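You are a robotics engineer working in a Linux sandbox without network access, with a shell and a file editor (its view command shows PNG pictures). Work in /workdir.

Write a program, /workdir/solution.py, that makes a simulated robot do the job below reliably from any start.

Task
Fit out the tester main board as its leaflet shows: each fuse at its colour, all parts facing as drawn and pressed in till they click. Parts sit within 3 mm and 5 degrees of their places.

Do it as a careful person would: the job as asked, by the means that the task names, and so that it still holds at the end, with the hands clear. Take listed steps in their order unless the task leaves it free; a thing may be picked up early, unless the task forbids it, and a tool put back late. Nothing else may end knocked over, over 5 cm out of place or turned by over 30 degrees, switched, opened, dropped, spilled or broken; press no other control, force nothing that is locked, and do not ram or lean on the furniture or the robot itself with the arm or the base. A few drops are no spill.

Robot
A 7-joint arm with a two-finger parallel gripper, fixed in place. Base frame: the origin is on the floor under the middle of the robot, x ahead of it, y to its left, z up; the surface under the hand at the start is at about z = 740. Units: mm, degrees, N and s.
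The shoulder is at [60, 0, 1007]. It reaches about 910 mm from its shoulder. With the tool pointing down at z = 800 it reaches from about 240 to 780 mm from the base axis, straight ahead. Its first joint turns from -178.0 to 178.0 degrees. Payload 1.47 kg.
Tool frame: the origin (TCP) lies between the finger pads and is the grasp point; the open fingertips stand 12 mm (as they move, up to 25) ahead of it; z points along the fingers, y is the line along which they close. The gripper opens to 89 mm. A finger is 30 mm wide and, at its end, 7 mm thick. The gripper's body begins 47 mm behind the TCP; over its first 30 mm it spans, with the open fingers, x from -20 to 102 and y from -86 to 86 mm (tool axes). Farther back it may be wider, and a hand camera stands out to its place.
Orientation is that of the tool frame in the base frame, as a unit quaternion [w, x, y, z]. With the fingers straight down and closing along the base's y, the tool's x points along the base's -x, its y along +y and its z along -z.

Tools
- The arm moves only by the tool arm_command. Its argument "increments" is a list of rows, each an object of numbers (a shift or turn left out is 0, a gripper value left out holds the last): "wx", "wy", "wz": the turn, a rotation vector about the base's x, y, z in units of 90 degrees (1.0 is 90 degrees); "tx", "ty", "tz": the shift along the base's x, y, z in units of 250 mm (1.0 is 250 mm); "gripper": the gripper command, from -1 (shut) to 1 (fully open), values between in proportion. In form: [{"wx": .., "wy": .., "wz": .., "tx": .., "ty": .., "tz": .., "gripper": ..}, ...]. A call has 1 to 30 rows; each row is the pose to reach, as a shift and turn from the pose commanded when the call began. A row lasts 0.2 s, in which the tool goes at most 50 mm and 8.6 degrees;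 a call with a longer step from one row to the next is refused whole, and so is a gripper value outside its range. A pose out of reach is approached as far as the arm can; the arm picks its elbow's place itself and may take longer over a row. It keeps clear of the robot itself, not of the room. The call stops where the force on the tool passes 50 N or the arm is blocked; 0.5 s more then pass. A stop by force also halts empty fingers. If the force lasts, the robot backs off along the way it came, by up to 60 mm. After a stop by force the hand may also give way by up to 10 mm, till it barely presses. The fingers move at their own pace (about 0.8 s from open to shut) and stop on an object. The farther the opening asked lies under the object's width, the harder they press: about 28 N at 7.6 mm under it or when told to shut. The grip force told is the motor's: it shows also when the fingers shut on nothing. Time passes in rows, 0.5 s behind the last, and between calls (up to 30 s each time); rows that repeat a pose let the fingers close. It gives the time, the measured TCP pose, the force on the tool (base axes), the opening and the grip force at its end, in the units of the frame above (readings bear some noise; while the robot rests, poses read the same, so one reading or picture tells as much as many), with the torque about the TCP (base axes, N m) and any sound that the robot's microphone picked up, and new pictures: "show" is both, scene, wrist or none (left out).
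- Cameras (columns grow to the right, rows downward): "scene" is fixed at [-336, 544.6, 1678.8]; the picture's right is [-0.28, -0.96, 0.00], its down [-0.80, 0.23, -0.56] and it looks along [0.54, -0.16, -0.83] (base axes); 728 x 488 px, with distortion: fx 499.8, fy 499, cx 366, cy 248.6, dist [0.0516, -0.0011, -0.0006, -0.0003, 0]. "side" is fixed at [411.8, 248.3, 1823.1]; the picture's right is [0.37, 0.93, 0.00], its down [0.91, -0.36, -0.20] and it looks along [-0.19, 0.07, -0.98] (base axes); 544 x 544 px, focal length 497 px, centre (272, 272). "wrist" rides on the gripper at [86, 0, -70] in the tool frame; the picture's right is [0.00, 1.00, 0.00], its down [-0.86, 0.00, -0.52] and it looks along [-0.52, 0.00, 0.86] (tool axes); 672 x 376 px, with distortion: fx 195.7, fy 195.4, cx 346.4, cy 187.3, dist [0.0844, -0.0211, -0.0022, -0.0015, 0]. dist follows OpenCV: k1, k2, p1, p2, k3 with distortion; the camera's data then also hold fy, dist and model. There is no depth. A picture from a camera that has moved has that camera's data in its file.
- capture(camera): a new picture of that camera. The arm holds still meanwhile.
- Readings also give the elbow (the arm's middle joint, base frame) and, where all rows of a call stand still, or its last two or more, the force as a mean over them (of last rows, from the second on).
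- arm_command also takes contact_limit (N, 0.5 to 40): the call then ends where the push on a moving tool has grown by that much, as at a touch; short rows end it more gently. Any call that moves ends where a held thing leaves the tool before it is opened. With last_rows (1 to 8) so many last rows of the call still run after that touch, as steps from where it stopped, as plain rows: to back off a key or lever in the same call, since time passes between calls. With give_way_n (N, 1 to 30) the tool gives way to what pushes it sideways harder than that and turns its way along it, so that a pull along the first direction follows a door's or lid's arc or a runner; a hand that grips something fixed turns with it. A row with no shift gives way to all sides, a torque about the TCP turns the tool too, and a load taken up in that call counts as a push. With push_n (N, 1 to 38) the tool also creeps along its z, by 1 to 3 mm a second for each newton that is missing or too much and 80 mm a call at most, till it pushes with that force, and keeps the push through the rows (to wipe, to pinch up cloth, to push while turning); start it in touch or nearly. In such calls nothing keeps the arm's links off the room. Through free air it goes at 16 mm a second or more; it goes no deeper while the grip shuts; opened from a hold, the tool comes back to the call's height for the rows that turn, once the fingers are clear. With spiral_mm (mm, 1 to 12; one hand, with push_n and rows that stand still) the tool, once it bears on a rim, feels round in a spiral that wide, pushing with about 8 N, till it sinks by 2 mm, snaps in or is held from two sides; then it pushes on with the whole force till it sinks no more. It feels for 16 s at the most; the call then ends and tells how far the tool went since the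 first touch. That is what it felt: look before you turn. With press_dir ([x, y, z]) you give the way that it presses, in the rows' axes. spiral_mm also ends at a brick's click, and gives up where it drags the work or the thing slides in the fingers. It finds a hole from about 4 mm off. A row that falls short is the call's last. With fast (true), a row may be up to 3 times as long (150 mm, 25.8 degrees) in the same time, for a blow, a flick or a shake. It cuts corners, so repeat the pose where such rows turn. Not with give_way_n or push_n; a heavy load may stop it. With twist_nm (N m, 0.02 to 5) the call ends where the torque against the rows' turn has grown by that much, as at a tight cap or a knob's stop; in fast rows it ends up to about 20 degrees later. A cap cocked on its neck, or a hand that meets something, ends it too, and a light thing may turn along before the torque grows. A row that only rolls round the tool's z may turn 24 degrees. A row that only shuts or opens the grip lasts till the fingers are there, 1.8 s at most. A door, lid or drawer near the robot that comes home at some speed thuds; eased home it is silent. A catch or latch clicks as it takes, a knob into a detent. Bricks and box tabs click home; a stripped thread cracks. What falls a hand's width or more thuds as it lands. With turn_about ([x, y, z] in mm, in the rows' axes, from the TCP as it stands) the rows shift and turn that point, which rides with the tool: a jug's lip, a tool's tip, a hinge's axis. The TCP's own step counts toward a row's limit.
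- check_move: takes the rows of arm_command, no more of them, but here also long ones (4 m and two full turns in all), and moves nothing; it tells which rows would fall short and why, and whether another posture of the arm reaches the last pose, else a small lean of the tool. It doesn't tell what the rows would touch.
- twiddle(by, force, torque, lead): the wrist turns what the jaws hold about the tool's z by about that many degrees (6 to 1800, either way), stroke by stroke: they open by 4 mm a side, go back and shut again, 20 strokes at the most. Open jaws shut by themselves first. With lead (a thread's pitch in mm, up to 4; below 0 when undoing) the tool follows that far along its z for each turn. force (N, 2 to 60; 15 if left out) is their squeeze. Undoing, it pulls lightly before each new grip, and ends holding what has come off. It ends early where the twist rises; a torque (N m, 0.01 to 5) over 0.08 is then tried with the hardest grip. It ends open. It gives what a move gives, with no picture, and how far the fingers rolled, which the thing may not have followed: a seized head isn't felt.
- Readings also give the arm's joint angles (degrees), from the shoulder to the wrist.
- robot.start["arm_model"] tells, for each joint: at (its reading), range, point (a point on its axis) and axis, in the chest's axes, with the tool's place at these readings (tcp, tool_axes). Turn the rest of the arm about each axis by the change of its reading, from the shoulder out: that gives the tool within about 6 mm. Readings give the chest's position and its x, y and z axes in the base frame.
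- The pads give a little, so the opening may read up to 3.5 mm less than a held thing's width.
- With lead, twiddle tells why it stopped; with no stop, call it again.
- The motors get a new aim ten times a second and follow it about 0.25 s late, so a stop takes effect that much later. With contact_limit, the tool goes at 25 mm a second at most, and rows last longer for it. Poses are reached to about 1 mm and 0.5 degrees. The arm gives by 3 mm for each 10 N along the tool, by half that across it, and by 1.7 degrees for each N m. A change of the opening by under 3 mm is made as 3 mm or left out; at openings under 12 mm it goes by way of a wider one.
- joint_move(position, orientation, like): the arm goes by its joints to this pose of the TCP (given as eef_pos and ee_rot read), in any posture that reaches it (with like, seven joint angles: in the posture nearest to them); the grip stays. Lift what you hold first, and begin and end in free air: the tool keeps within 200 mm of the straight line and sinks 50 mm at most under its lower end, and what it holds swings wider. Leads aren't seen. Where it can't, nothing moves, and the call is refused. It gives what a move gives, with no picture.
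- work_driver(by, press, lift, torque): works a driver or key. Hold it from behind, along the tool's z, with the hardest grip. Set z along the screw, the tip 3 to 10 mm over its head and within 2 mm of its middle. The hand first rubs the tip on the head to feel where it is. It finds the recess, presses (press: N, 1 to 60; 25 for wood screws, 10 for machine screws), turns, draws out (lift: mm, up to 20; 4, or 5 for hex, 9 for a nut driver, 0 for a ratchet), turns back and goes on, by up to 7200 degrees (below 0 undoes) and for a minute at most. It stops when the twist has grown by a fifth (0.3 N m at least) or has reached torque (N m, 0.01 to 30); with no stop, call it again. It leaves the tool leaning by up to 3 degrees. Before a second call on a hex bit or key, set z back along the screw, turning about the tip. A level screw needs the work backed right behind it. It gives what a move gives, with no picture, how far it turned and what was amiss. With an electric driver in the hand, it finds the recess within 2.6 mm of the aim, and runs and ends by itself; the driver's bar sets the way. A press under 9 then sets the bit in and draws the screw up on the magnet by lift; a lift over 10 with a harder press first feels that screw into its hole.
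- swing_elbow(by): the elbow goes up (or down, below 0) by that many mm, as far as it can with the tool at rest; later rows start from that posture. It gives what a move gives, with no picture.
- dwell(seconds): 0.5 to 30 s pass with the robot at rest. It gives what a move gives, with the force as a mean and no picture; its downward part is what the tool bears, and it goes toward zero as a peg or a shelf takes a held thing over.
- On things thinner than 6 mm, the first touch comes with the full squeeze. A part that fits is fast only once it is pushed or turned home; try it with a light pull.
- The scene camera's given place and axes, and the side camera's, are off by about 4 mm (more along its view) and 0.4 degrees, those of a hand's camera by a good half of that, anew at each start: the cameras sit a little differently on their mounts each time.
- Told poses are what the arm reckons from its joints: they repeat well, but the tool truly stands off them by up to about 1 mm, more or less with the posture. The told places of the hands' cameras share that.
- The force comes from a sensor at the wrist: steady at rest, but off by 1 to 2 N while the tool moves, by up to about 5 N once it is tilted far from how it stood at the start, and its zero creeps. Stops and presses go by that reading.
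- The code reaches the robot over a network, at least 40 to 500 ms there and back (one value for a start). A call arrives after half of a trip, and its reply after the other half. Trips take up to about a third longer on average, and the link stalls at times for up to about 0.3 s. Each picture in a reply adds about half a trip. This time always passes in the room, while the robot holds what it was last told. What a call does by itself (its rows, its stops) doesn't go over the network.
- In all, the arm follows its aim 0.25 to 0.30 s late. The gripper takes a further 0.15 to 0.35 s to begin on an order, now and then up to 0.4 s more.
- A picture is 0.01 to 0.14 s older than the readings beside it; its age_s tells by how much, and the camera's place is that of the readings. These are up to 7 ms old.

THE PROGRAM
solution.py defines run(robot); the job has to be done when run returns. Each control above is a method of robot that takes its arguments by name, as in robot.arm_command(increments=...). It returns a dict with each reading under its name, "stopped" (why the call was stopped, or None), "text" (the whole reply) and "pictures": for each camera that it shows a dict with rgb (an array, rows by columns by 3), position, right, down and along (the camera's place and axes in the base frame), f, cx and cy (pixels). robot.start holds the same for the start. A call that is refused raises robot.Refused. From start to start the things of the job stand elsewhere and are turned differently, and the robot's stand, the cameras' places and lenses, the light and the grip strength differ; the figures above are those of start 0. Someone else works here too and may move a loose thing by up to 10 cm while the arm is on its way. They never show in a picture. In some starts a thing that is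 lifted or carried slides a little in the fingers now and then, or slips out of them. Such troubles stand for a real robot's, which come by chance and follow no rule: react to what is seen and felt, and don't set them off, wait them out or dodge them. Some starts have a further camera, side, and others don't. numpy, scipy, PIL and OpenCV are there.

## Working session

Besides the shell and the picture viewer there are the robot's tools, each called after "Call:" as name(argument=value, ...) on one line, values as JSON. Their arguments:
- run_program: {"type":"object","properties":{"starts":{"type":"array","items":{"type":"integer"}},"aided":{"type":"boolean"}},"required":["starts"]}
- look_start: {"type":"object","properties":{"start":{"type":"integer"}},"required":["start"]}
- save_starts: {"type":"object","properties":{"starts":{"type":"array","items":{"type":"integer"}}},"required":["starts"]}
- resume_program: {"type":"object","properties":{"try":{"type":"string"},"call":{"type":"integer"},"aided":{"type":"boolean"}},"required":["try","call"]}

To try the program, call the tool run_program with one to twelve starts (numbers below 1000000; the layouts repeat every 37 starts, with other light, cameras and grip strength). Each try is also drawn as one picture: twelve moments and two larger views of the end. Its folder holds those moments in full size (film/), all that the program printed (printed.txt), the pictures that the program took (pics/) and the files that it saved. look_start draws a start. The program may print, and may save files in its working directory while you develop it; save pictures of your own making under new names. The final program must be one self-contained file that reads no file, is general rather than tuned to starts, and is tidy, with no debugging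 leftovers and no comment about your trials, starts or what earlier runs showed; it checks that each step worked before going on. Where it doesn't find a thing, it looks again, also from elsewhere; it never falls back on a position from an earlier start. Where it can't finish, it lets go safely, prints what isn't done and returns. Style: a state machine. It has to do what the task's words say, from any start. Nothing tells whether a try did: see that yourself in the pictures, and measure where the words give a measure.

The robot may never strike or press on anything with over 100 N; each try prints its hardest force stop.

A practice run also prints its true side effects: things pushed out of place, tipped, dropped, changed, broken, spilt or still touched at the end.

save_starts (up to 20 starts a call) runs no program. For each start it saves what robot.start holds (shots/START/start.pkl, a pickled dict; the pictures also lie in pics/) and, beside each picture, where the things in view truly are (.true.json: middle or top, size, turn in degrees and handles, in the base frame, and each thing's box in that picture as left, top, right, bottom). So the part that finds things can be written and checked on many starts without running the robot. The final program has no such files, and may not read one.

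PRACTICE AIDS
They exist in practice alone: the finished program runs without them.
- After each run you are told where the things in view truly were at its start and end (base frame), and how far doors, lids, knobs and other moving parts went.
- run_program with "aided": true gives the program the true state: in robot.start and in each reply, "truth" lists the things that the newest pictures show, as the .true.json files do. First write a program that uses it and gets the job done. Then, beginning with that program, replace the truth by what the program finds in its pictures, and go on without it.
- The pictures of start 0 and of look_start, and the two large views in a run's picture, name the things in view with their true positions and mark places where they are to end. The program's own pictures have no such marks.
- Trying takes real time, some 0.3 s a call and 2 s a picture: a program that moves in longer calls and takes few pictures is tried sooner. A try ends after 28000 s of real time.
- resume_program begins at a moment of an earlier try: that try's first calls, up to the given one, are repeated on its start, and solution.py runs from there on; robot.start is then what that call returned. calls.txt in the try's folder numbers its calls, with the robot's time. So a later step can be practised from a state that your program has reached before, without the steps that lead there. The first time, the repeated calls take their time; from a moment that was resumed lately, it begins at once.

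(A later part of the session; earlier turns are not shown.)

Call:
run_program(starts=[134,136,137,125,113,124,112,117])

```text
start 134: the program ran to its end; ended at 2372 s after 1422 calls; force stops 0; side effects: none; picture: runs/047_start134/film.png
truly, at the start (base frame, mm): load module middle [421.0, 268.0, 754.0], turned -163.0 degrees; load module middle [449.0, 352.0, 768.0], turned -79.0 degrees; load module middle [355.0, 339.0, 754.0], turned 127.0 degrees; load module middle [666.0, 156.0, 754.0], turned -127.0 degrees; blue relay middle [288.0, 552.0, 752.0], turned -100.0 degrees; blue relay middle [332.0, 800.0, 751.0], turned -76.0 degrees; blue relay middle [325.0, 396.0, 751.0], turned 160.0 degrees; blue relay middle [174.0, 703.0, 751.0], turned 137.0 degrees; green blade fuse middle [265.0, 529.0, 745.0], turned -28.0 degrees; red blade fuse middle [115.0, 662.0, 744.0], turned 55.0 degrees; yellow blade fuse middle [267.0, 610.0, 765.0], turned -45.0 degrees; orange blade fuse middle [76.0, 620.0, 744.0], turned 67.0 degrees; green terminal block middle [740.0, 235.0, 747.0], turned 179.0 degrees; green terminal block middle [502.0, 226.0, 747.0], turned -178.0 degrees; green terminal block middle [627.0, 199.0, 747.0], turned 60.0 degrees; green terminal block middle [603.0, 130.0, 747.0], turned 24.0 degrees
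truly, at the end (base frame, mm): load module middle [439.0, 541.0, 770.0], turned -45.0 degrees; load module middle [518.0, 462.0, 770.0], turned -45.0 degrees; load module middle [478.0, 501.0, 770.0], turned -45.0 degrees; load module middle [399.0, 581.0, 770.0], turned -45.0 degrees; blue relay middle [412.0, 514.0, 778.0], turned -45.0 degrees; blue relay middle [491.0, 434.0, 778.0], turned -45.0 degrees; blue relay middle [372.0, 553.0, 778.0], turned -45.0 degrees; blue relay middle [451.0, 474.0, 778.0], turned -45.0 degrees; green blade fuse middle [345.0, 525.0, 773.0], turned 135.0 degrees; red blade fuse middle [384.0, 486.0, 773.0], turned 135.0 degrees; yellow blade fuse middle [423.0, 446.0, 773.0], turned -45.0 degrees; orange blade fuse middle [463.0, 407.0, 773.0], turned 135.0 degrees; green terminal block middle [397.0, 419.0, 771.0], turned -45.0 degrees; green terminal block middle [436.0, 380.0, 771.0], turned -44.0 degrees; green terminal block middle [357.0, 459.0, 771.0], turned -45.0 degrees; green terminal block middle [317.0, 499.0, 771.0], turned -46.0 degrees
carry: the part slipped out of the fingers
align: the load module does not show in the fingers
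align: the load module does not show in the fingers
All parts are fitted.

start 136: the program ran to its end; ended at 1676 s after 1082 calls; force stops 0; side effects: none; picture: runs/047_start136/film.png
truly, at the start (base frame, mm): load module middle [193.0, 276.0, 754.0], turned 38.0 degrees; load module middle [350.0, 286.0, 768.0], turned 119.0 degrees; load module middle [310.0, 368.0, 768.0], turned 94.0 degrees; load module middle [235.0, 273.0, 753.0], turned 96.0 degrees; blue relay middle [163.0, 712.0, 751.0], turned -68.0 degrees; blue relay middle [125.0, 349.0, 751.0], turned -127.0 degrees; blue relay middle [124.0, 470.0, 751.0], turned 34.0 degrees; blue relay middle [406.0, 366.0, 765.0], turned -40.0 degrees; green blade fuse middle [210.0, 559.0, 744.0], turned 102.0 degrees; red blade fuse middle [101.0, 670.0, 744.0], turned -128.0 degrees; yellow blade fuse middle [125.0, 540.0, 765.0], turned -45.0 degrees; orange blade fuse middle [51.0, 619.0, 744.0], turned -127.0 degrees; green terminal block middle [512.0, 103.0, 747.0], turned -105.0 degrees; green terminal block middle [648.0, 251.0, 747.0], turned -46.0 degrees; green terminal block middle [386.0, 77.0, 747.0], turned 33.0 degrees; green terminal block middle [468.0, 325.0, 747.0], turned -164.0 degrees
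truly, at the end (base frame, mm): load module middle [337.0, 431.0, 770.0], turned -45.0 degrees; load module middle [297.0, 470.0, 770.0], turned -45.0 degrees; load module middle [258.0, 510.0, 770.0], turned -45.0 degrees; load module middle [377.0, 391.0, 770.0], turned -44.0 degrees; blue relay middle [349.0, 364.0, 779.0], turned -45.0 degrees; blue relay middle [310.0, 404.0, 778.0], turned -45.0 degrees; blue relay middle [270.0, 443.0, 779.0], turned -45.0 degrees; blue relay middle [231.0, 483.0, 778.0], turned -45.0 degrees; green blade fuse middle [203.0, 455.0, 774.0], turned 135.0 degrees; red blade fuse middle [242.0, 415.0, 773.0], turned 135.0 degrees; yellow blade fuse middle [282.0, 376.0, 773.0], turned -45.0 degrees; orange blade fuse middle [322.0, 336.0, 774.0], turned 135.0 degrees; green terminal block middle [255.0, 349.0, 771.0], turned -45.0 degrees; green terminal block middle [216.0, 388.0, 771.0], turned -45.0 degrees; green terminal block middle [176.0, 428.0, 771.0], turned -45.0 degrees; green terminal block middle [295.0, 309.0, 771.0], turned -45.0 degrees
pick: the fingers met something on their way to the relay
All parts are fitted.

start 137: the program ran to its end; ended at 1822 s after 1072 calls; force stops 0; side effects: none; picture: runs/047_start137/film.png
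truly, at the start (base frame, mm): load module middle [287.0, -108.0, 754.0], turned 17.0 degrees; load module middle [324.0, 19.0, 754.0], turned 11.0 degrees; load module middle [472.0, 146.0, 769.0], turned 58.0 degrees; load module middle [404.0, -59.0, 756.0], turned -26.0 degrees; blue relay middle [558.0, 489.0, 751.0], turned -61.0 degrees; blue relay middle [587.0, 392.0, 751.0], turned 54.0 degrees; blue relay middle [485.0, 297.0, 754.0], turned 176.0 degrees; blue relay middle [577.0, 445.0, 751.0], turned 10.0 degrees; green blade fuse middle [327.0, 294.0, 744.0], turned 97.0 degrees; red blade fuse middle [405.0, 421.0, 765.0], turned -90.0 degrees; yellow blade fuse middle [409.0, 293.0, 744.0], turned -28.0 degrees; orange blade fuse middle [260.0, 450.0, 744.0], turned -100.0 degrees; green terminal block middle [488.0, -229.0, 747.0], turned -121.0 degrees; green terminal block middle [542.0, -250.0, 747.0], turned 55.0 degrees; green terminal block middle [597.0, -120.0, 747.0], turned 1.0 degrees; green terminal block middle [438.0, -247.0, 747.0], turned -155.0 degrees
truly, at the end (base frame, mm): load module middle [493.0, 116.0, 770.0], turned -90.0 degrees; load module middle [493.0, 173.0, 770.0], turned -90.0 degrees; load module middle [493.0, 229.0, 770.0], turned -89.0 degrees; load module middle [493.0, 60.0, 770.0], turned -90.0 degrees; blue relay middle [454.0, 229.0, 779.0], turned -90.0 degrees; blue relay middle [454.0, 117.0, 778.0], turned -90.0 degrees; blue relay middle [454.0, 60.0, 778.0], turned -90.0 degrees; blue relay middle [454.0, 172.0, 779.0], turned -90.0 degrees; green blade fuse middle [415.0, 228.0, 773.0], turned 90.0 degrees; red blade fuse middle [415.0, 172.0, 773.0], turned -90.0 degrees; yellow blade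 fuse middle [415.0, 116.0, 774.0], turned 90.0 degrees; orange blade fuse middle [415.0, 60.0, 773.0], turned 90.0 degrees; green terminal block middle [377.0, 60.0, 771.0], turned -91.0 degrees; green terminal block middle [377.0, 116.0, 771.0], turned -90.0 degrees; green terminal block middle [377.0, 228.0, 771.0], turned -91.0 degrees; green terminal block middle [377.0, 172.0, 771.0], turned -90.0 degrees
insert: the part slipped out of the fingers
pick: the fingers missed the orange fuse
All parts are fitted.

start 125: the program ran to its end; ended at 1856 s after 1206 calls; force stops 0; side effects: none; picture: runs/047_start125/film.png
truly, at the start (base frame, mm): load module middle [296.0, -300.0, 754.0], turned 57.0 degrees; load module middle [297.0, -198.0, 754.0], turned -11.0 degrees; load module middle [298.0, -144.0, 754.0], turned 46.0 degrees; load module middle [563.0, -266.0, 754.0], turned -103.0 degrees; blue relay middle [338.0, 124.0, 760.0], turned -86.0 degrees; blue relay middle [550.0, 261.0, 751.0], turned 6.0 degrees; blue relay middle [352.0, -14.0, 765.0], turned -177.0 degrees; blue relay middle [315.0, 370.0, 751.0], turned 117.0 degrees; green blade fuse middle [383.0, 243.0, 765.0], turned -90.0 degrees; red blade fuse middle [420.0, 307.0, 765.0], turned -90.0 degrees; yellow blade fuse middle [497.0, 195.0, 744.0], turned -38.0 degrees; orange blade fuse middle [583.0, 349.0, 744.0], turned 167.0 degrees; green terminal block middle [361.0, -352.0, 747.0], turned -122.0 degrees; green terminal block middle [272.0, -46.0, 747.0], turned 153.0 degrees; green terminal block middle [519.0, -142.0, 747.0], turned 93.0 degrees; green terminal block middle [280.0, -238.0, 747.0], turned 4.0 degrees
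truly, at the end (base frame, mm): load module middle [493.0, -40.0, 770.0], turned -90.0 degrees; load module middle [493.0, 128.0, 770.0], turned -90.0 degrees; load module middle [493.0, 72.0, 770.0], turned -90.0 degrees; load module middle [493.0, 16.0, 770.0], turned -89.0 degrees; blue relay middle [454.0, 16.0, 778.0], turned -90.0 degrees; blue relay middle [454.0, -40.0, 778.0], turned -90.0 degrees; blue relay middle [454.0, 128.0, 778.0], turned -90.0 degrees; blue relay middle [454.0, 72.0, 778.0], turned -90.0 degrees; green blade fuse middle [415.0, 128.0, 774.0], turned -90.0 degrees; red blade fuse middle [415.0, 72.0, 773.0], turned -90.0 degrees; yellow blade fuse middle [415.0, 16.0, 773.0], turned 90.0 degrees; orange blade fuse middle [415.0, -40.0, 773.0], turned 90.0 degrees; green terminal block middle [377.0, -40.0, 771.0], turned -90.0 degrees; green terminal block middle [377.0, 72.0, 771.0], turned -90.0 degrees; green terminal block middle [377.0, 16.0, 771.0], turned -90.0 degrees; green terminal block middle [377.0, 128.0, 771.0], turned -90.0 degrees
align: the load module does not show in the fingers
align: the terminal block does not show in the fingers
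align: the terminal block does not show in the fingers
All parts are fitted.

start 113: the program ran to its end; ended at 2488 s after 1335 calls; force stops 0; side effects: none; picture: runs/047_start113/film.png
truly, at the start (base frame, mm): load module middle [278.0, 296.0, 756.0], turned 51.0 degrees; load module middle [474.0, 362.0, 768.0], turned 29.0 degrees; load module middle [721.0, 257.0, 754.0], turned -79.0 degrees; load module middle [407.0, 284.0, 768.0], turned -167.0 degrees; blue relay middle [238.0, 365.0, 754.0], turned -47.0 degrees; blue relay middle [262.0, 539.0, 751.0], turned 88.0 degrees; blue relay middle [205.0, 361.0, 751.0], turned -35.0 degrees; blue relay middle [20.0, 554.0, 751.0], turned -64.0 degrees; green blade fuse middle [128.0, 401.0, 744.0], turned 64.0 degrees; red blade fuse middle [151.0, 585.0, 765.0], turned -45.0 degrees; yellow blade fuse middle [229.0, 498.0, 744.0], turned -65.0 degrees; orange blade fuse middle [140.0, 647.0, 744.0], turned -78.0 degrees; green terminal block middle [269.0, 255.0, 747.0], turned -23.0 degrees; green terminal block middle [637.0, 121.0, 747.0], turned 54.0 degrees; green terminal block middle [361.0, 237.0, 747.0], turned -103.0 degrees; green terminal block middle [442.0, 89.0, 747.0], turned 66.0 degrees
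truly, at the end (base frame, mm): load module middle [448.0, 391.0, 770.0], turned -45.0 degrees; load module middle [328.0, 510.0, 770.0], turned -45.0 degrees; load module middle [408.0, 430.0, 770.0], turned -46.0 degrees; load module middle [368.0, 470.0, 770.0], turned -45.0 degrees; blue relay middle [420.0, 363.0, 779.0], turned -45.0 degrees; blue relay middle [380.0, 403.0, 778.0], turned -45.0 degrees; blue relay middle [341.0, 443.0, 778.0], turned -45.0 degrees; blue relay middle [302.0, 483.0, 778.0], turned -45.0 degrees; green blade fuse middle [274.0, 455.0, 773.0], turned 135.0 degrees; red blade fuse middle [313.0, 415.0, 774.0], turned -45.0 degrees; yellow blade fuse middle [353.0, 376.0, 774.0], turned 135.0 degrees; orange blade fuse middle [393.0, 336.0, 774.0], turned 135.0 degrees; green terminal block middle [326.0, 349.0, 771.0], turned -45.0 degrees; green terminal block middle [366.0, 309.0, 771.0], turned -45.0 degrees; green terminal block middle [286.0, 388.0, 771.0], turned -45.0 degrees; green terminal block middle [247.0, 428.0, 771.0], turned -45.0 degrees
carry: the part slipped out of the fingers
carry: the part slipped out of the fingers
carry: the part slipped out of the fingers
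All parts are fitted.

start 124: the program ran to its end; ended at 1664 s after 1033 calls; force stops 0; side effects: none; picture: runs/047_start124/film.png
truly, at the start (base frame, mm): load module middle [281.0, -87.0, 754.0], turned 93.0 degrees; load module middle [603.0, -199.0, 754.0], turned -114.0 degrees; load module middle [343.0, -103.0, 756.0], turned -130.0 degrees; load module middle [528.0, -300.0, 754.0], turned -132.0 degrees; blue relay middle [430.0, 94.0, 775.0], turned 180.0 degrees; blue relay middle [576.0, 405.0, 751.0], turned -45.0 degrees; blue relay middle [290.0, 137.0, 751.0], turned -131.0 degrees; blue relay middle [318.0, 30.0, 751.0], turned -44.0 degrees; green blade fuse middle [309.0, 310.0, 765.0], turned -167.0 degrees; red blade fuse middle [469.0, 405.0, 744.0], turned 10.0 degrees; yellow blade fuse middle [419.0, 287.0, 765.0], turned -81.0 degrees; orange blade fuse middle [322.0, 392.0, 744.0], turned 37.0 degrees; green terminal block middle [511.0, -23.0, 761.0], turned 35.0 degrees; green terminal block middle [302.0, -206.0, 747.0], turned -10.0 degrees; green terminal block middle [349.0, -309.0, 747.0], turned 136.0 degrees; green terminal block middle [378.0, -267.0, 747.0], turned -109.0 degrees
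truly, at the end (base frame, mm): load module middle [492.0, 66.0, 770.0], turned -90.0 degrees; load module middle [493.0, 178.0, 770.0], turned -89.0 degrees; load module middle [493.0, 10.0, 770.0], turned -89.0 degrees; load module middle [493.0, 122.0, 770.0], turned -89.0 degrees; blue relay middle [454.0, 178.0, 778.0], turned -90.0 degrees; blue relay middle [455.0, 66.0, 778.0], turned -90.0 degrees; blue relay middle [454.0, 122.0, 778.0], turned -90.0 degrees; blue relay middle [455.0, 10.0, 778.0], turned -90.0 degrees; green blade fuse middle [415.0, 178.0, 774.0], turned 90.0 degrees; red blade fuse middle [415.0, 122.0, 773.0], turned 90.0 degrees; yellow blade fuse middle [415.0, 66.0, 774.0], turned -90.0 degrees; orange blade fuse middle [415.0, 10.0, 773.0], turned 90.0 degrees; green terminal block middle [377.0, 66.0, 771.0], turned -90.0 degrees; green terminal block middle [377.0, 178.0, 771.0], turned -90.0 degrees; green terminal block middle [377.0, 122.0, 771.0], turned -90.0 degrees; green terminal block middle [377.0, 10.0, 771.0], turned -90.0 degrees
A load module does not sit right.
All parts are fitted.

start 112: the program ran to its end; ended at 3270 s after 2169 calls; force stops 0; side effects: none; picture: runs/047_start112/film.png
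truly, at the start (base frame, mm): load module middle [697.0, 373.0, 754.0], turned 45.0 degrees; load module middle [547.0, 410.0, 754.0], turned -148.0 degrees; load module middle [672.0, 245.0, 754.0], turned 60.0 degrees; load module middle [359.0, 380.0, 754.0], turned -124.0 degrees; blue relay middle [327.0, 783.0, 751.0], turned 78.0 degrees; blue relay middle [105.0, 677.0, 751.0], turned 135.0 degrees; blue relay middle [250.0, 495.0, 751.0], turned -10.0 degrees; blue relay middle [317.0, 633.0, 760.0], turned 172.0 degrees; green blade fuse middle [194.0, 531.0, 744.0], turned -30.0 degrees; red blade fuse middle [71.0, 651.0, 744.0], turned -45.0 degrees; yellow blade fuse middle [231.0, 646.0, 765.0], turned -45.0 degrees; orange blade fuse middle [172.0, 661.0, 765.0], turned -128.0 degrees; green terminal block middle [551.0, 169.0, 747.0], turned 85.0 degrees; green terminal block middle [465.0, 519.0, 768.0], turned 38.0 degrees; green terminal block middle [389.0, 316.0, 747.0], turned 162.0 degrees; green terminal block middle [496.0, 389.0, 759.0], turned 142.0 degrees
truly, at the end (base frame, mm): load module middle [404.0, 577.0, 770.0], turned -45.0 degrees; load module middle [443.0, 537.0, 770.0], turned -45.0 degrees; load module middle [364.0, 616.0, 770.0], turned -45.0 degrees; load module middle [483.0, 498.0, 770.0], turned -46.0 degrees; blue relay middle [456.0, 469.0, 778.0], turned -45.0 degrees; blue relay middle [416.0, 509.0, 778.0], turned -45.0 degrees; blue relay middle [337.0, 587.0, 778.0], turned -45.0 degrees; blue relay middle [376.0, 549.0, 778.0], turned -45.0 degrees; green blade fuse middle [184.0, 535.0, 744.0], turned -38.0 degrees; red blade fuse middle [349.0, 521.0, 773.0], turned 135.0 degrees; yellow blade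 fuse middle [388.0, 481.0, 773.0], turned -45.0 degrees; orange blade fuse middle [428.0, 442.0, 773.0], turned 135.0 degrees; green terminal block middle [401.0, 415.0, 771.0], turned -45.0 degrees; green terminal block middle [282.0, 534.0, 771.0], turned -45.0 degrees; green terminal block middle [361.0, 455.0, 771.0], turned -45.0 degrees; green terminal block middle [322.0, 494.0, 771.0], turned -45.0 degrees
hang: the part slipped out of the fingers
align: the orange fuse does not show in the fingers
insert: something is in the way of the terminal block
insert: something is in the way of the terminal block
insert: something is in the way of the terminal block
insert: something is in the way of the terminal block
insert: something is in the way of the terminal block
insert: something is in the way of the terminal block
insert: something is in the way of the terminal block
insert: something is in the way of the terminal block
insert: something is in the way of the terminal block
insert: something is in the way of the terminal block
Not fitted: 1 green fuse

start 117: the program ran to its end; ended at 1945 s after 1007 calls; force stops 0; side effects: none; picture: runs/047_start117/film.png
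truly, at the start (base frame, mm): load module middle [541.0, 192.0, 769.0], turned 105.0 degrees; load module middle [374.0, 24.0, 754.0], turned -161.0 degrees; load module middle [467.0, -161.0, 754.0], turned 1.0 degrees; load module middle [569.0, 11.0, 754.0], turned -105.0 degrees; blue relay middle [570.0, 324.0, 761.0], turned -158.0 degrees; blue relay middle [638.0, 522.0, 751.0], turned 78.0 degrees; blue relay middle [399.0, 265.0, 751.0], turned -151.0 degrees; blue relay middle [625.0, 191.0, 763.0], turned 66.0 degrees; green blade fuse middle [428.0, 323.0, 744.0], turned 51.0 degrees; red blade fuse middle [472.0, 505.0, 744.0], turned 154.0 degrees; yellow blade fuse middle [515.0, 343.0, 744.0], turned -167.0 degrees; orange blade fuse middle [414.0, 503.0, 744.0], turned -163.0 degrees; green terminal block middle [400.0, 90.0, 747.0], turned -119.0 degrees; green terminal block middle [538.0, 88.0, 768.0], turned -28.0 degrees; green terminal block middle [584.0, 251.0, 763.0], turned -2.0 degrees; green terminal block middle [555.0, -188.0, 747.0], turned -161.0 degrees
truly, at the end (base frame, mm): load module middle [592.0, 278.0, 770.0], turned -90.0 degrees; load module middle [593.0, 167.0, 770.0], turned -91.0 degrees; load module middle [592.0, 223.0, 770.0], turned -90.0 degrees; load module middle [593.0, 110.0, 771.0], turned -89.0 degrees; blue relay middle [554.0, 279.0, 778.0], turned -90.0 degrees; blue relay middle [554.0, 111.0, 778.0], turned -90.0 degrees; blue relay middle [554.0, 223.0, 778.0], turned -90.0 degrees; blue relay middle [554.0, 167.0, 778.0], turned -90.0 degrees; green blade fuse middle [515.0, 279.0, 773.0], turned 90.0 degrees; red blade fuse middle [515.0, 223.0, 773.0], turned 90.0 degrees; yellow blade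 fuse middle [515.0, 167.0, 774.0], turned 90.0 degrees; orange blade fuse middle [515.0, 110.0, 773.0], turned 90.0 degrees; green terminal block middle [477.0, 166.0, 771.0], turned -90.0 degrees; green terminal block middle [477.0, 222.0, 771.0], turned -90.0 degrees; green terminal block middle [477.0, 278.0, 771.0], turned -90.0 degrees; green terminal block middle [477.0, 110.0, 771.0], turned -90.0 degrees
pull: the part slipped out of the fingers
All parts are fitted.
```

```bash
cd /workdir; python3 dev/lg.py 047_start112 -s | cut -c1-220 | tail -150
```

```text
  EXAMINE [-105,-130,-3.2] [53, 54, 55] cpu1 dropped []
    [7.9,-3.7,-0,-0,-0,27.8] relay [-95,-128,-3.2] [0,1,-0] q 4.64 l 542
(3 fine)
[860s] PLAN orange fuse [-275,-46,11] up[0.0,-0.0,1.0] x h12 +14 1>0 s3.6 IN 60 cpu0 q 4.47 l 1894
  HANG
  pink 63 14000 [-276,-47,76] 875.00
  TROUBLE the part slipped out of the fingers [-275,-47,54] w 0.00  [77,49,4,71,-3,60,-59]
  EXAMINE [-275,-47,0] [64, 65, 66] cpu1 dropped []
    new orange fuse [-247,-45,21.8] [-0,-0,1] q 3.89 l 2029
  EXAMINE [-275,-47,51] [67, 68, 69] cpu1 dropped []
    [-0.2,0,-0,-0.2,0.7,-0] orange fuse [-247,-45,21.7] [-0,-0,1] q 3.85 l 2307
[940s] PLAN orange fuse [-247,-45,22] up[-0.0,-0.0,1.0] x h12 +14 -7>-8 s3.4 IN 60 cpu1
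  HANG
  pink 71 32784 [-274,-42,77] 959.70
  wait 992.80 [-275,-44,53] F [-0.6,-0,4.2] w 29.20
  pink 72 418 [-274,-44,74] 994.60
  pink 73 175 [-275,-43,96] 996.80
  HANG done 42.70
  replan orange fuse [-247,-45,22] up[-0.0,-0.0,1.0] x h12 +14 -7>-8 s3.4 IN 60
  inhand 74 [-0.1,0.1,-0.1,0,0,0] c 0.21 e 0.05 a 735 w 29.60 [0.4,0.4,0.8,0.8]
  TROUBLE the orange fuse does not show in the fingers [58,-12.6,105] w 29.60  [49,32,2,90,-1,64,7]
  replan BACK
  EXAMINE [-247,-45,21.7] [75, 76, 77] cpu2 dropped []
    [17,4.4,-15.1,149,40,-72] orange fuse [-233,-42,-0.4] [0.1,0.8,-0.6] q 3.01 l 14
  EXAMINE [60,-20,14.7] [78, 79, 80] cpu1 dropped []
  EXAMINE [-275,-43,51] [81, 82, 83] cpu1 dropped []
    [1.4,-0.9,1.9,-0.1,0.4,-3.7] orange fuse [-232,-43,1.5] [0.1,0.8,-0.6] q 2.85 l 669
(2 fine)
[1141s] PLAN orange fuse [-232,-43,1] up[0.1,0.8,-0.6] x h0 +0 20>20 s-16.5 DRAG park[-274,-14]up[0,1,-1] cpu2
  confirm 88 False [0,0,0] q [2.8,2.9] a 824
  EXAMINE [-232,-43,1.5] [89, 90, 91] cpu1 dropped []
    [-16,-4.5,-14.9,-8,41,-4.4] orange fuse [-249,-47,-10.5] [-0,1,0.1] q 4.18 l 892
(1 fine)
[1222s] PLAN None cpu1
  EXAMINE [-168,-123,-9.8] [94, 95, 96] cpu4 dropped [('green fuse', [-160.0, -128.0, -10.0], (1.6))]
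    new green fuse [-60,-65,50] [1,0.2,0.1] q 2.14 l 1150
[1239s] PLAN green fuse [-60,-65,50] up[1.0,0.2,0.1] y h13 +14 52>-30 s0.9 IN -108 cpu1 q 2.14 l 1150
  EXAMINE [-60,-65,50] [97, 98, 99] cpu4 dropped [('green fuse', [-62.0, -61.0, 52.0], (-0.9))]
    [0.2,0.2,0,0,-0,0.1] controller [-24,-105,-4.7] [-0,0,1] q 2.57 l 1920
SURVEY 23 parts 17 cpu8 missing [] mount [-0.6,-1.1,2.4,-0.3,0.1,0.1]
[1376s] PLAN green fuse [-160,-129,-11] up[0.0,1.0,0.1] x h6 +8 4>4 s-5.6 park[-255,-121]up[0,1,0] cpu0 q 2.90 l 1453
  confirm 123 False [0,0,0] q [-0.2,-0.2] a 54
  EXAMINE [-160,-129,-10.5] [124, 125, 126] cpu5 dropped [('green fuse', [-160.0, -128.0, -11.0], (1.0))]
(1 fine)
SURVEY 23 parts 17 cpu11 missing [] mount [-0.6,-1.1,2.4,-0.3,0.1,0.1]
[1526s] PLAN None cpu1
  EXAMINE [-161,-129,-10.5] [150, 151, 152] cpu5 dropped [('green fuse', [-160.0, -128.0, -11.0], (1.6))]
(1 fine)
SURVEY 23 parts 17 cpu9 missing [] mount [-0.6,-1.1,2.4,-0.3,0.1,0.1]
[1680s] PLAN None cpu1
  EXAMINE [-160,-129,-10.5] [176, 177, 178] cpu5 dropped [('green fuse', [-159.0, -128.0, -11.0], (1.0))]
    new green fuse [-97,-59,37] [0.8,-0.6,-0.1] q 2.27 l 253
[1704s] PLAN green fuse [-97,-59,37] up[0.8,-0.6,-0.1] z h7 +14 -53>3 s-2.7 park[41,-128]up[0,-1,0] cpu1 q 2.27 l 253
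  EXAMINE [-97,-59,37] [179, 180, 181] cpu3 dropped [('green fuse', [-98.0, -57.0, 36.0], (-0.8))]
(1 fine)
[1723s] PLAN terminal block [235,-135,0] up[0.0,0.0,1.0] x h16 +14 0>0 s4.5 IN -108 cpu1
  ease left 20.29 [0,0.3,20.3] F [0,0.6,1.5] stop 1
  TROUBLE something is in the way of the terminal block [-107,-57,68] w 30.90 stop 1ed by as much as was asked; the commanded pos [68,30,-1,102,1,48,22]
  replan BACK
  EXAMINE [234,-135,-0.1] [184, 185, 186] cpu2 dropped []
    [1.3,-0.1,0,0,-0,1.8] terminal block [236,-135,-0.1] [0,0,1] q 4.29 l 620
    [0.2,1.3,0,-0,-0,0.2] terminal block [180,-124,-6.8] [-0,1,-0] q 4.44 l 979
  EXAMINE [-108,-58,10.7] [187, 188, 189] cpu2 dropped []
    new green fuse [4.7,-55,23.6] [-1,0.3,-0.1] q 2.29 l 1266
[1795s] PLAN terminal block [236,-135,0] up[0.0,0.0,1.0] x h16 +14 0>0 s4.5 IN -108 cpu2
  ease left 20.01 [0.1,-0,20] F [0.3,0.2,1.7] stop 1
  TROUBLE something is in the way of the terminal block [-108,-58,68] w 30.90 stop 1ed by as much as was asked; the commanded pos [68,30,-1,101,1,49,22]
  replan BACK
  EXAMINE [235,-135,-0.1] [192, 193, 194] cpu1 dropped []
    [-0.3,0.4,-0,-0,0,1.4] terminal block [235,-135,-0.1] [0,0,1] q 4.41 l 610
    [-0,-0,0,-0,-0,-0] terminal block [180,-124,-6.8] [-0,1,-0] q 4.41 l 973
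  EXAMINE [-108,-58,10.7] [195, 196, 197] cpu1 dropped []
[1867s] PLAN terminal block [235,-135,0] up[0.0,0.0,1.0] x h16 +14 0>0 s4.5 IN -108 cpu2
  ease left 19.70 [-1.2,0.4,19.7] F [-0.2,0.3,1.8] stop 1
  TROUBLE something is in the way of the terminal block [-109,-57,68] w 30.90 stop 1ed by as much as was asked; the commanded pos [68,30,-0,101,0,49,22]
  replan BACK
  EXAMINE [235,-135,-0.1] [200, 201, 202] cpu2 dropped []
    [-0.8,-0.2,-0,-0,0,1.4] terminal block [234,-135,-0.1] [0,0,1] q 4.30 l 599
    [-0,-0,-0,0,0,-0] terminal block [180,-124,-6.8] [-0,1,-0] q 4.41 l 970
  EXAMINE [-108,-58,10.7] [203, 204, 205] cpu1 dropped []
SURVEY 23 parts 17 cpu8 missing [] mount [-0.6,-1.1,2.4,-0.3,0.1,0.1]
[2054s] PLAN terminal block [234,-135,0] up[0.0,0.0,1.0] x h16 +14 0>0 s4.5 IN -108 cpu1
  ease left 19.78 [-0.1,0.4,19.8] F [0,0.5,1.9] stop 1
  TROUBLE something is in the way of the terminal block [-108,-57,68] w 30.90 stop 1ed by as much as was asked; the commanded pos [68,30,-1,101,0,49,22]
  replan BACK
  EXAMINE [234,-136,-0.1] [231, 232, 233] cpu2 dropped []
    [-0.2,-0.3,0,0,-0,0.6] terminal block [234,-136,-0.1] [0,0,1] q 4.37 l 653
    [-0.1,-0.1,-0,0,0,-0.1] terminal block [180,-124,-6.8] [-0,1,-0] q 4.40 l 964
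  EXAMINE [-108,-58,10.7] [234, 235, 236] cpu1 dropped []
[2131s] PLAN terminal block [234,-136,0] up[0.0,0.0,1.0] x h16 +14 0>0 s4.5 IN -108 cpu1
  ease left 19.43 [-1,1,19.4] F [0.3,1,1.4] stop 1
  TROUBLE something is in the way of the terminal block [-109,-56,67] w 30.90 stop 1ed by as much as was asked; the commanded pos [68,30,-1,101,0,48,22]
  replan BACK
  EXAMINE [233,-136,-0.1] [239, 240, 241] cpu2 dropped []
    [-0.7,0.4,0,0,0,1] terminal block [233,-136,-0.1] [0,0,1] q 4.43 l 588
    [-0,-0,-0,0,0,-0] terminal block [180,-124,-6.8] [-0,1,-0] q 4.41 l 972
  EXAMINE [-108,-58,10.7] [242, 243, 244] cpu1 dropped []
[2203s] PLAN terminal block [233,-136,0] up[0.0,0.0,1.0] x h16 +14 0>0 s4.5 IN -108 cpu1
  ease left 18.95 [-0.5,0.9,18.9] F [-0.2,-0.1,1.3] stop 1
  TROUBLE something is in the way of the terminal block [-108,-56,68] w 30.90 stop 1ed by as much as was asked; the commanded pos [68,30,-0,101,1,48,22]
  replan BACK
  EXAMINE [233,-136,-0.1] [247, 248, 249] cpu2 dropped []
    [-0.8,-0.1,-0,0,0,0.9] terminal block [232,-136,-0.1] [0,0,1] q 4.45 l 619
    [0.2,-0,0,-0,-0,-0.3] terminal block [180,-124,-6.8] [-0,1,-0] q 4.36 l 970
  EXAMINE [-108,-58,10.7] [250, 251, 252] cpu1 dropped []
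SURVEY 23 parts 17 cpu8 missing [] mount [-0.6,-1.1,2.4,-0.3,0.1,0.1]
[2385s] PLAN terminal block [232,-136,0] up[0.0,0.0,1.0] x h16 +14 0>0 s4.5 IN -108 cpu1
  ease left 9.73 [0.3,-0.4,9.7] F [-0.3,-0.5,0.7] stop 2
  TROUBLE something is in the way of the terminal block [-107,-57,58] w 30.90 stop 2ed by as much as was asked; the commanded pos [68,31,-0,101,-0,48,23]
  replan BACK
  EXAMINE [232,-136,-0.1] [278, 279, 280] cpu2 dropped []
    [0.8,0.3,0,-0,-0,0.6] terminal block [233,-136,-0.1] [0,0,1] q 4.33 l 600
    [0,-0,0,-0,-0,-0] terminal block [180,-124,-6.8] [-0,1,-0] q 4.37 l 965
  EXAMINE [-108,-58,10.7] [281, 282, 283] cpu1 dropped []
[2465s] PLAN terminal block [233,-136,0] up[0.0,0.0,1.0] x h16 +14 0>0 s4.5 IN -108 cpu1
  ease left 9.84 [0.4,0.2,9.8] F [0,0,0.6] stop 3
  TROUBLE something is in the way of the terminal block [-107,-58,58] w 30.90 stop 3ed by as much as was asked; the commanded pos [68,31,-0,101,1,48,22]
  replan BACK
  EXAMINE [232,-136,-0.1] [286, 287, 288] cpu3 dropped []
    [-0.7,0.3,-0,0,0,0.6] terminal block [232,-135,-0.1] [0,0,1] q 4.37 l 632
    [-0.1,0.1,-0,0,0,0.1] terminal block [180,-124,-6.8] [0,1,0] q 4.40 l 984
  EXAMINE [-108,-58,10.7] [289, 290, 291] cpu1 dropped []
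[2537s] PLAN terminal block [232,-135,0] up[0.0,0.0,1.0] x h16 +14 0>0 s4.5 IN -108 cpu1
  ease left 9.57 [-1.6,-0.4,9.4] F [-0.2,-0.2,0.6] stop 3
  TROUBLE something is in the way of the terminal block [-109,-57,58] w 30.90 stop 3ed by as much as was asked; the commanded pos [68,31,-1,101,1,48,22]
  replan BACK
  EXAMINE [232,-135,-0.1] [294, 295, 296] cpu3 dropped []
    [-0.5,-0.4,-0,0,0,1] terminal block [231,-136,-0.1] [0,0,1] q 4.36 l 606
    [0,-0.1,-0,-0,-0,-0] terminal block [180,-124,-6.8] [0,1,0] q 4.50 l 998
  EXAMINE [-108,-58,10.7] [297, 298, 299] cpu1 dropped []
SURVEY 23 parts 17 cpu8 missing [] mount [-0.6,-1.1,2.4,-0.3,0.1,0.1]
[2733s] PLAN terminal block [231,-136,0] up[0.0,0.0,1.0] x h15 +14 8>8 s4.2 IN -108 cpu1
  ease left 4.93 [1.4,0.4,4.7] F [-0.5,0.4,0.7] stop 2
  TROUBLE something is in the way of the terminal block [-107,-60,56] w 30.90 stop 2ed by as much as was asked; the commanded pos [70,27,-2,110,-4,36,26]
  replan BACK
  EXAMINE [231,-136,-0.1] [325, 326, 327] cpu3 dropped []
    [-0.5,0.7,0,-0,-0,0.7] terminal block [231,-135,-0.1] [0,0,1] q 4.23 l 608
    [0,0,0,0,0,0] terminal block [180,-124,-6.8] [0,1,0] q 4.53 l 1011
  EXAMINE [-108,-58,10.7] [328, 329, 330] cpu1 dropped []
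[2812s] PLAN terminal block [231,-135,0] up[0.0,0.0,1.0] x h14 +14 0>0 s4.2 IN -108 cpu1
  ease left 1.61 [-0.1,-0.1,1.6] F [-0.6,-0.5,3.8]
  push False 13 from [0.1,0.1,12.7] to [0.1,0.1,12.6,0,0.4,0.1] 8s Fmax [1.1,-3.1,14.6]
  SPIRAL False  from [0.1,0.1,12.6] to [-0.3,-0.8,3.7,1,-0.6,-0.4] 8s Fmax   it sank and bears again, or is h
  push False 30 from [-0.3,-0.8,3.7] to [0.3,-0.5,3.1,1.1,-0.6,-0.4] 18s Fmax [1.8,-3.2,31]
  PRESS True 32 from [-0.1,0.2,8] to [0.4,0,-0,0,0,0] 13s Fmax [2,-3.5,17.8]
(8 fine)
[3176s] PLAN controller [-24,-105,-5] up[-0.0,0.0,1.0] x h9 +14 -7>-8 s1.7 IN 113 cpu1 q 2.82 l 2069
  push False 13 from [0.2,0.1,8.6] to [0.5,-0.1,6,0.1,0.4,-0.1] 9s Fmax [-0.4,-3.5,14.5]
  SPIRAL False  from [0.5,-0.1,6] to [0.2,-1.1,3.1,-0.7,-0.1,0.8] 17s Fmax
END 3269.50 pictures 355 cpu 266.78 troubles 12
```

View /workdir/runs/047_start112/film.png

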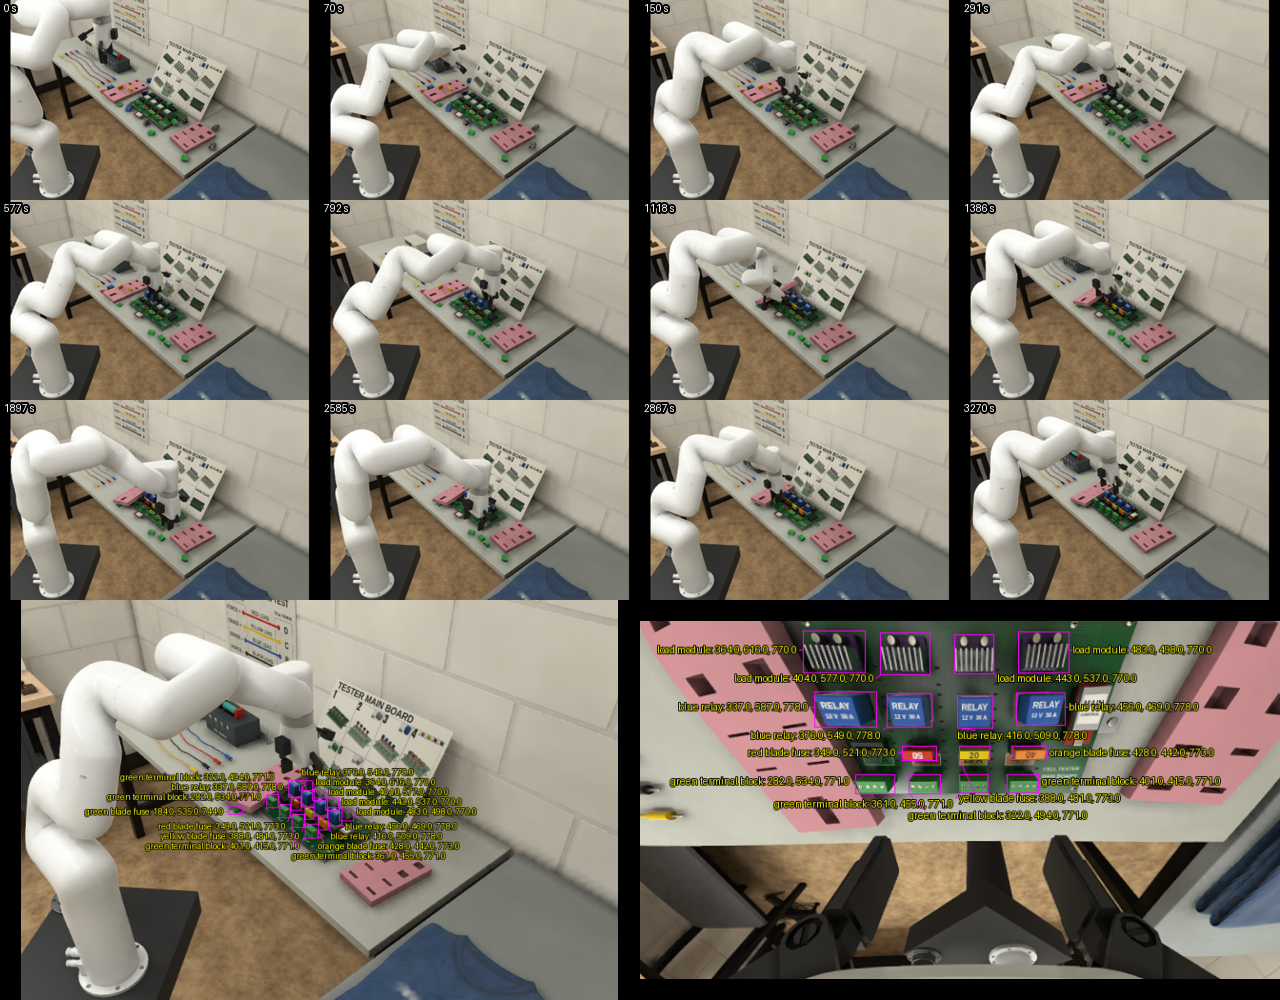

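```bash
cd /workdir && cat dev/rp.py | head -40; ls runs/047_start112/pics | sed -n '60,80p'; python3 dev/lg.py 047_start112 | cut -c1-200 | grep -n -i -B2 -A25 "860s" | head -120
```

```text
from det import *
from PIL import Image
class Run:
    def __init__(s,d):
        s.d=sorted(glob.glob(f'/workdir/runs/{d}*'))[0]; s.E=[]; f=open(s.d+'/events.pkl','rb')
        while True:
            try: s.E.append(pickle.load(f))
            except Exception: break
        s.files=[f for f in sorted(glob.glob(s.d+'/pics/*_wrist.png'),key=lambda f:int(f.split('/')[-1].split('_')[0])) if not f.endswith('/000_wrist.png')]
        s.looks={e['n']:e for e in s.E if e['tag']=='look'}; s.first=next((e for e in s.E if e['tag']=='survey'),None)
    def view(s,n):
        e=s.looks[n]; f=s.files[n-1]; p=json.load(open(f[:-3]+'json')); p['rgb']=np.array(Image.open(f).convert('RGB'))
        c=e if e['gain'] is not None else s.first
        v=View.of(p,inv(c['bench'])); v.camera=v.camera@c['mount']; v.hide_hand(e['width'] if e['hidden'] else None,inv(LENS@c['mount'])); balance(v,c['gain']); v.n=n; return v
    def scene(s,e):
        sc=Scene(); sc.foams=[(S,T) for (S,_),T in zip(FOAMS,e['foams'])]; sc.foam_homes=list(e['foams']); sc.parts=[mkpart(KINDS[k],T) for k,T,_ in e['parts']]
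        for p,(k,T,seated) in zip(sc.parts,e['parts']):
            if seated: p.seat=min(p.kind.seats,key=lambda S:norm((S-T)[:3,3]))
        return sc,(None if e['part'] is None else sc.parts[e['part']])
    def inhand(s,n):
        e=next(e for e in s.E if e['tag']=='inhand' and e['n']==n); sc,p=s.scene(e); v=s.view(n)
        return e,p,v,sc.bodies(p)+[(finger_shape(round(e['width'])),e['tool'])]
def show(p,k=2): return cv2.resize((255*(p.rgb.clip(0,255)/255)**.75).astype(np.uint8),None,fx=k,fy=k,interpolation=cv2.INTER_CUBIC)
if __name__=='__main__':
    r=Run(sys.argv[2]); ims=[]
    for n in map(int,sys.argv[3:]):
        if sys.argv[1]=='h':
            e,p,v,b=r.inhand(n); q=v.patch(apply(e['expected'],p.shape.middle[None])[0],32,3).against(b)
            ims+=[show(q,1),overlay(q,p.shape,e['expected'],1),overlay(q,p.shape,e['fit'],1)]
        elif sys.argv[1]=='p':
            e=r.looks[n]; sc,p=r.scene(e); q=r.view(n).patch(p.middle,48,2).against(sc.bodies(p)); ims+=[show(q,1),overlay(q,p.shape,p.pose,1)]
        else: ims.append(show(r.view(n),1))
    sheet(ims,2 if sys.argv[1]=='f' else 6,'/tmp/a.png')
1027_wrist.png
1031_wrist.json
1031_wrist.png
1035_wrist.json
1035_wrist.png
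1039_wrist.json
1039_wrist.png
1043_wrist.json
1043_wrist.png
1047_wrist.json
1047_wrist.png
104_wrist.json
104_wrist.png
1051_wrist.json
1051_wrist.png
1057_wrist.json
1057_wrist.png
1061_wrist.json
1061_wrist.png
1065_wrist.json
1065_wrist.png
14-    [7.9,-3.7,-0,-0,-0,27.8] relay [-95,-128,-3.2] [0,1,-0] q 4.64 l 542
15-(3 fine)
16:[860s] PLAN orange fuse [-275,-46,11] up[0.0,-0.0,1.0] x h12 +14 1>0 s3.6 IN 60 cpu0 q 4.47 l 1894
17-  HANG
18-  pink 63 14000 [-276,-47,76] 875.00
19-  TROUBLE the part slipped out of the fingers [-275,-47,54] w 0.00  [77,49,4,71,-3,60,-59]
20-  EXAMINE [-275,-47,0] [64, 65, 66] cpu1 dropped []
21-    new orange fuse [-247,-45,21.8] [-0,-0,1] q 3.89 l 2029
22-  EXAMINE [-275,-47,51] [67, 68, 69] cpu1 dropped []
23-    [-0.2,0,-0,-0.2,0.7,-0] orange fuse [-247,-45,21.7] [-0,-0,1] q 3.85 l 2307
24-[940s] PLAN orange fuse [-247,-45,22] up[-0.0,-0.0,1.0] x h12 +14 -7>-8 s3.4 IN 60 cpu1
25-  HANG
26-  pink 71 32784 [-274,-42,77] 959.70
27-  wait 992.80 [-275,-44,53] F [-0.6,-0,4.2] w 29.20
28-  pink 72 418 [-274,-44,74] 994.60
29-  pink 73 175 [-275,-43,96] 996.80
30-  HANG done 42.70
31-  replan orange fuse [-247,-45,22] up[-0.0,-0.0,1.0] x h12 +14 -7>-8 s3.4 IN 60
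32-  inhand 74 [-0.1,0.1,-0.1,0,0,0] c 0.21 e 0.05 a 735 w 29.60 [0.4,0.4,0.8,0.8]
33-  TROUBLE the orange fuse does not show in the fingers [58,-12.6,105] w 29.60  [49,32,2,90,-1,64,7]
34-  replan BACK
35-  EXAMINE [-247,-45,21.7] [75, 76, 77] cpu2 dropped []
36-    [17,4.4,-15.1,149,40,-72] orange fuse [-233,-42,-0.4] [0.1,0.8,-0.6] q 3.01 l 14
37-  EXAMINE [60,-20,14.7] [78, 79, 80] cpu1 dropped []
38-  EXAMINE [-275,-43,51] [81, 82, 83] cpu1 dropped []
39-    [1.4,-0.9,1.9,-0.1,0.4,-3.7] orange fuse [-232,-43,1.5] [0.1,0.8,-0.6] q 2.85 l 669
40-(2 fine)
41-[1141s] PLAN orange fuse [-232,-43,1] up[0.1,0.8,-0.6] x h0 +0 20>20 s-16.5 DRAG park[-274,-14]up[0,1,-1] cpu2
```

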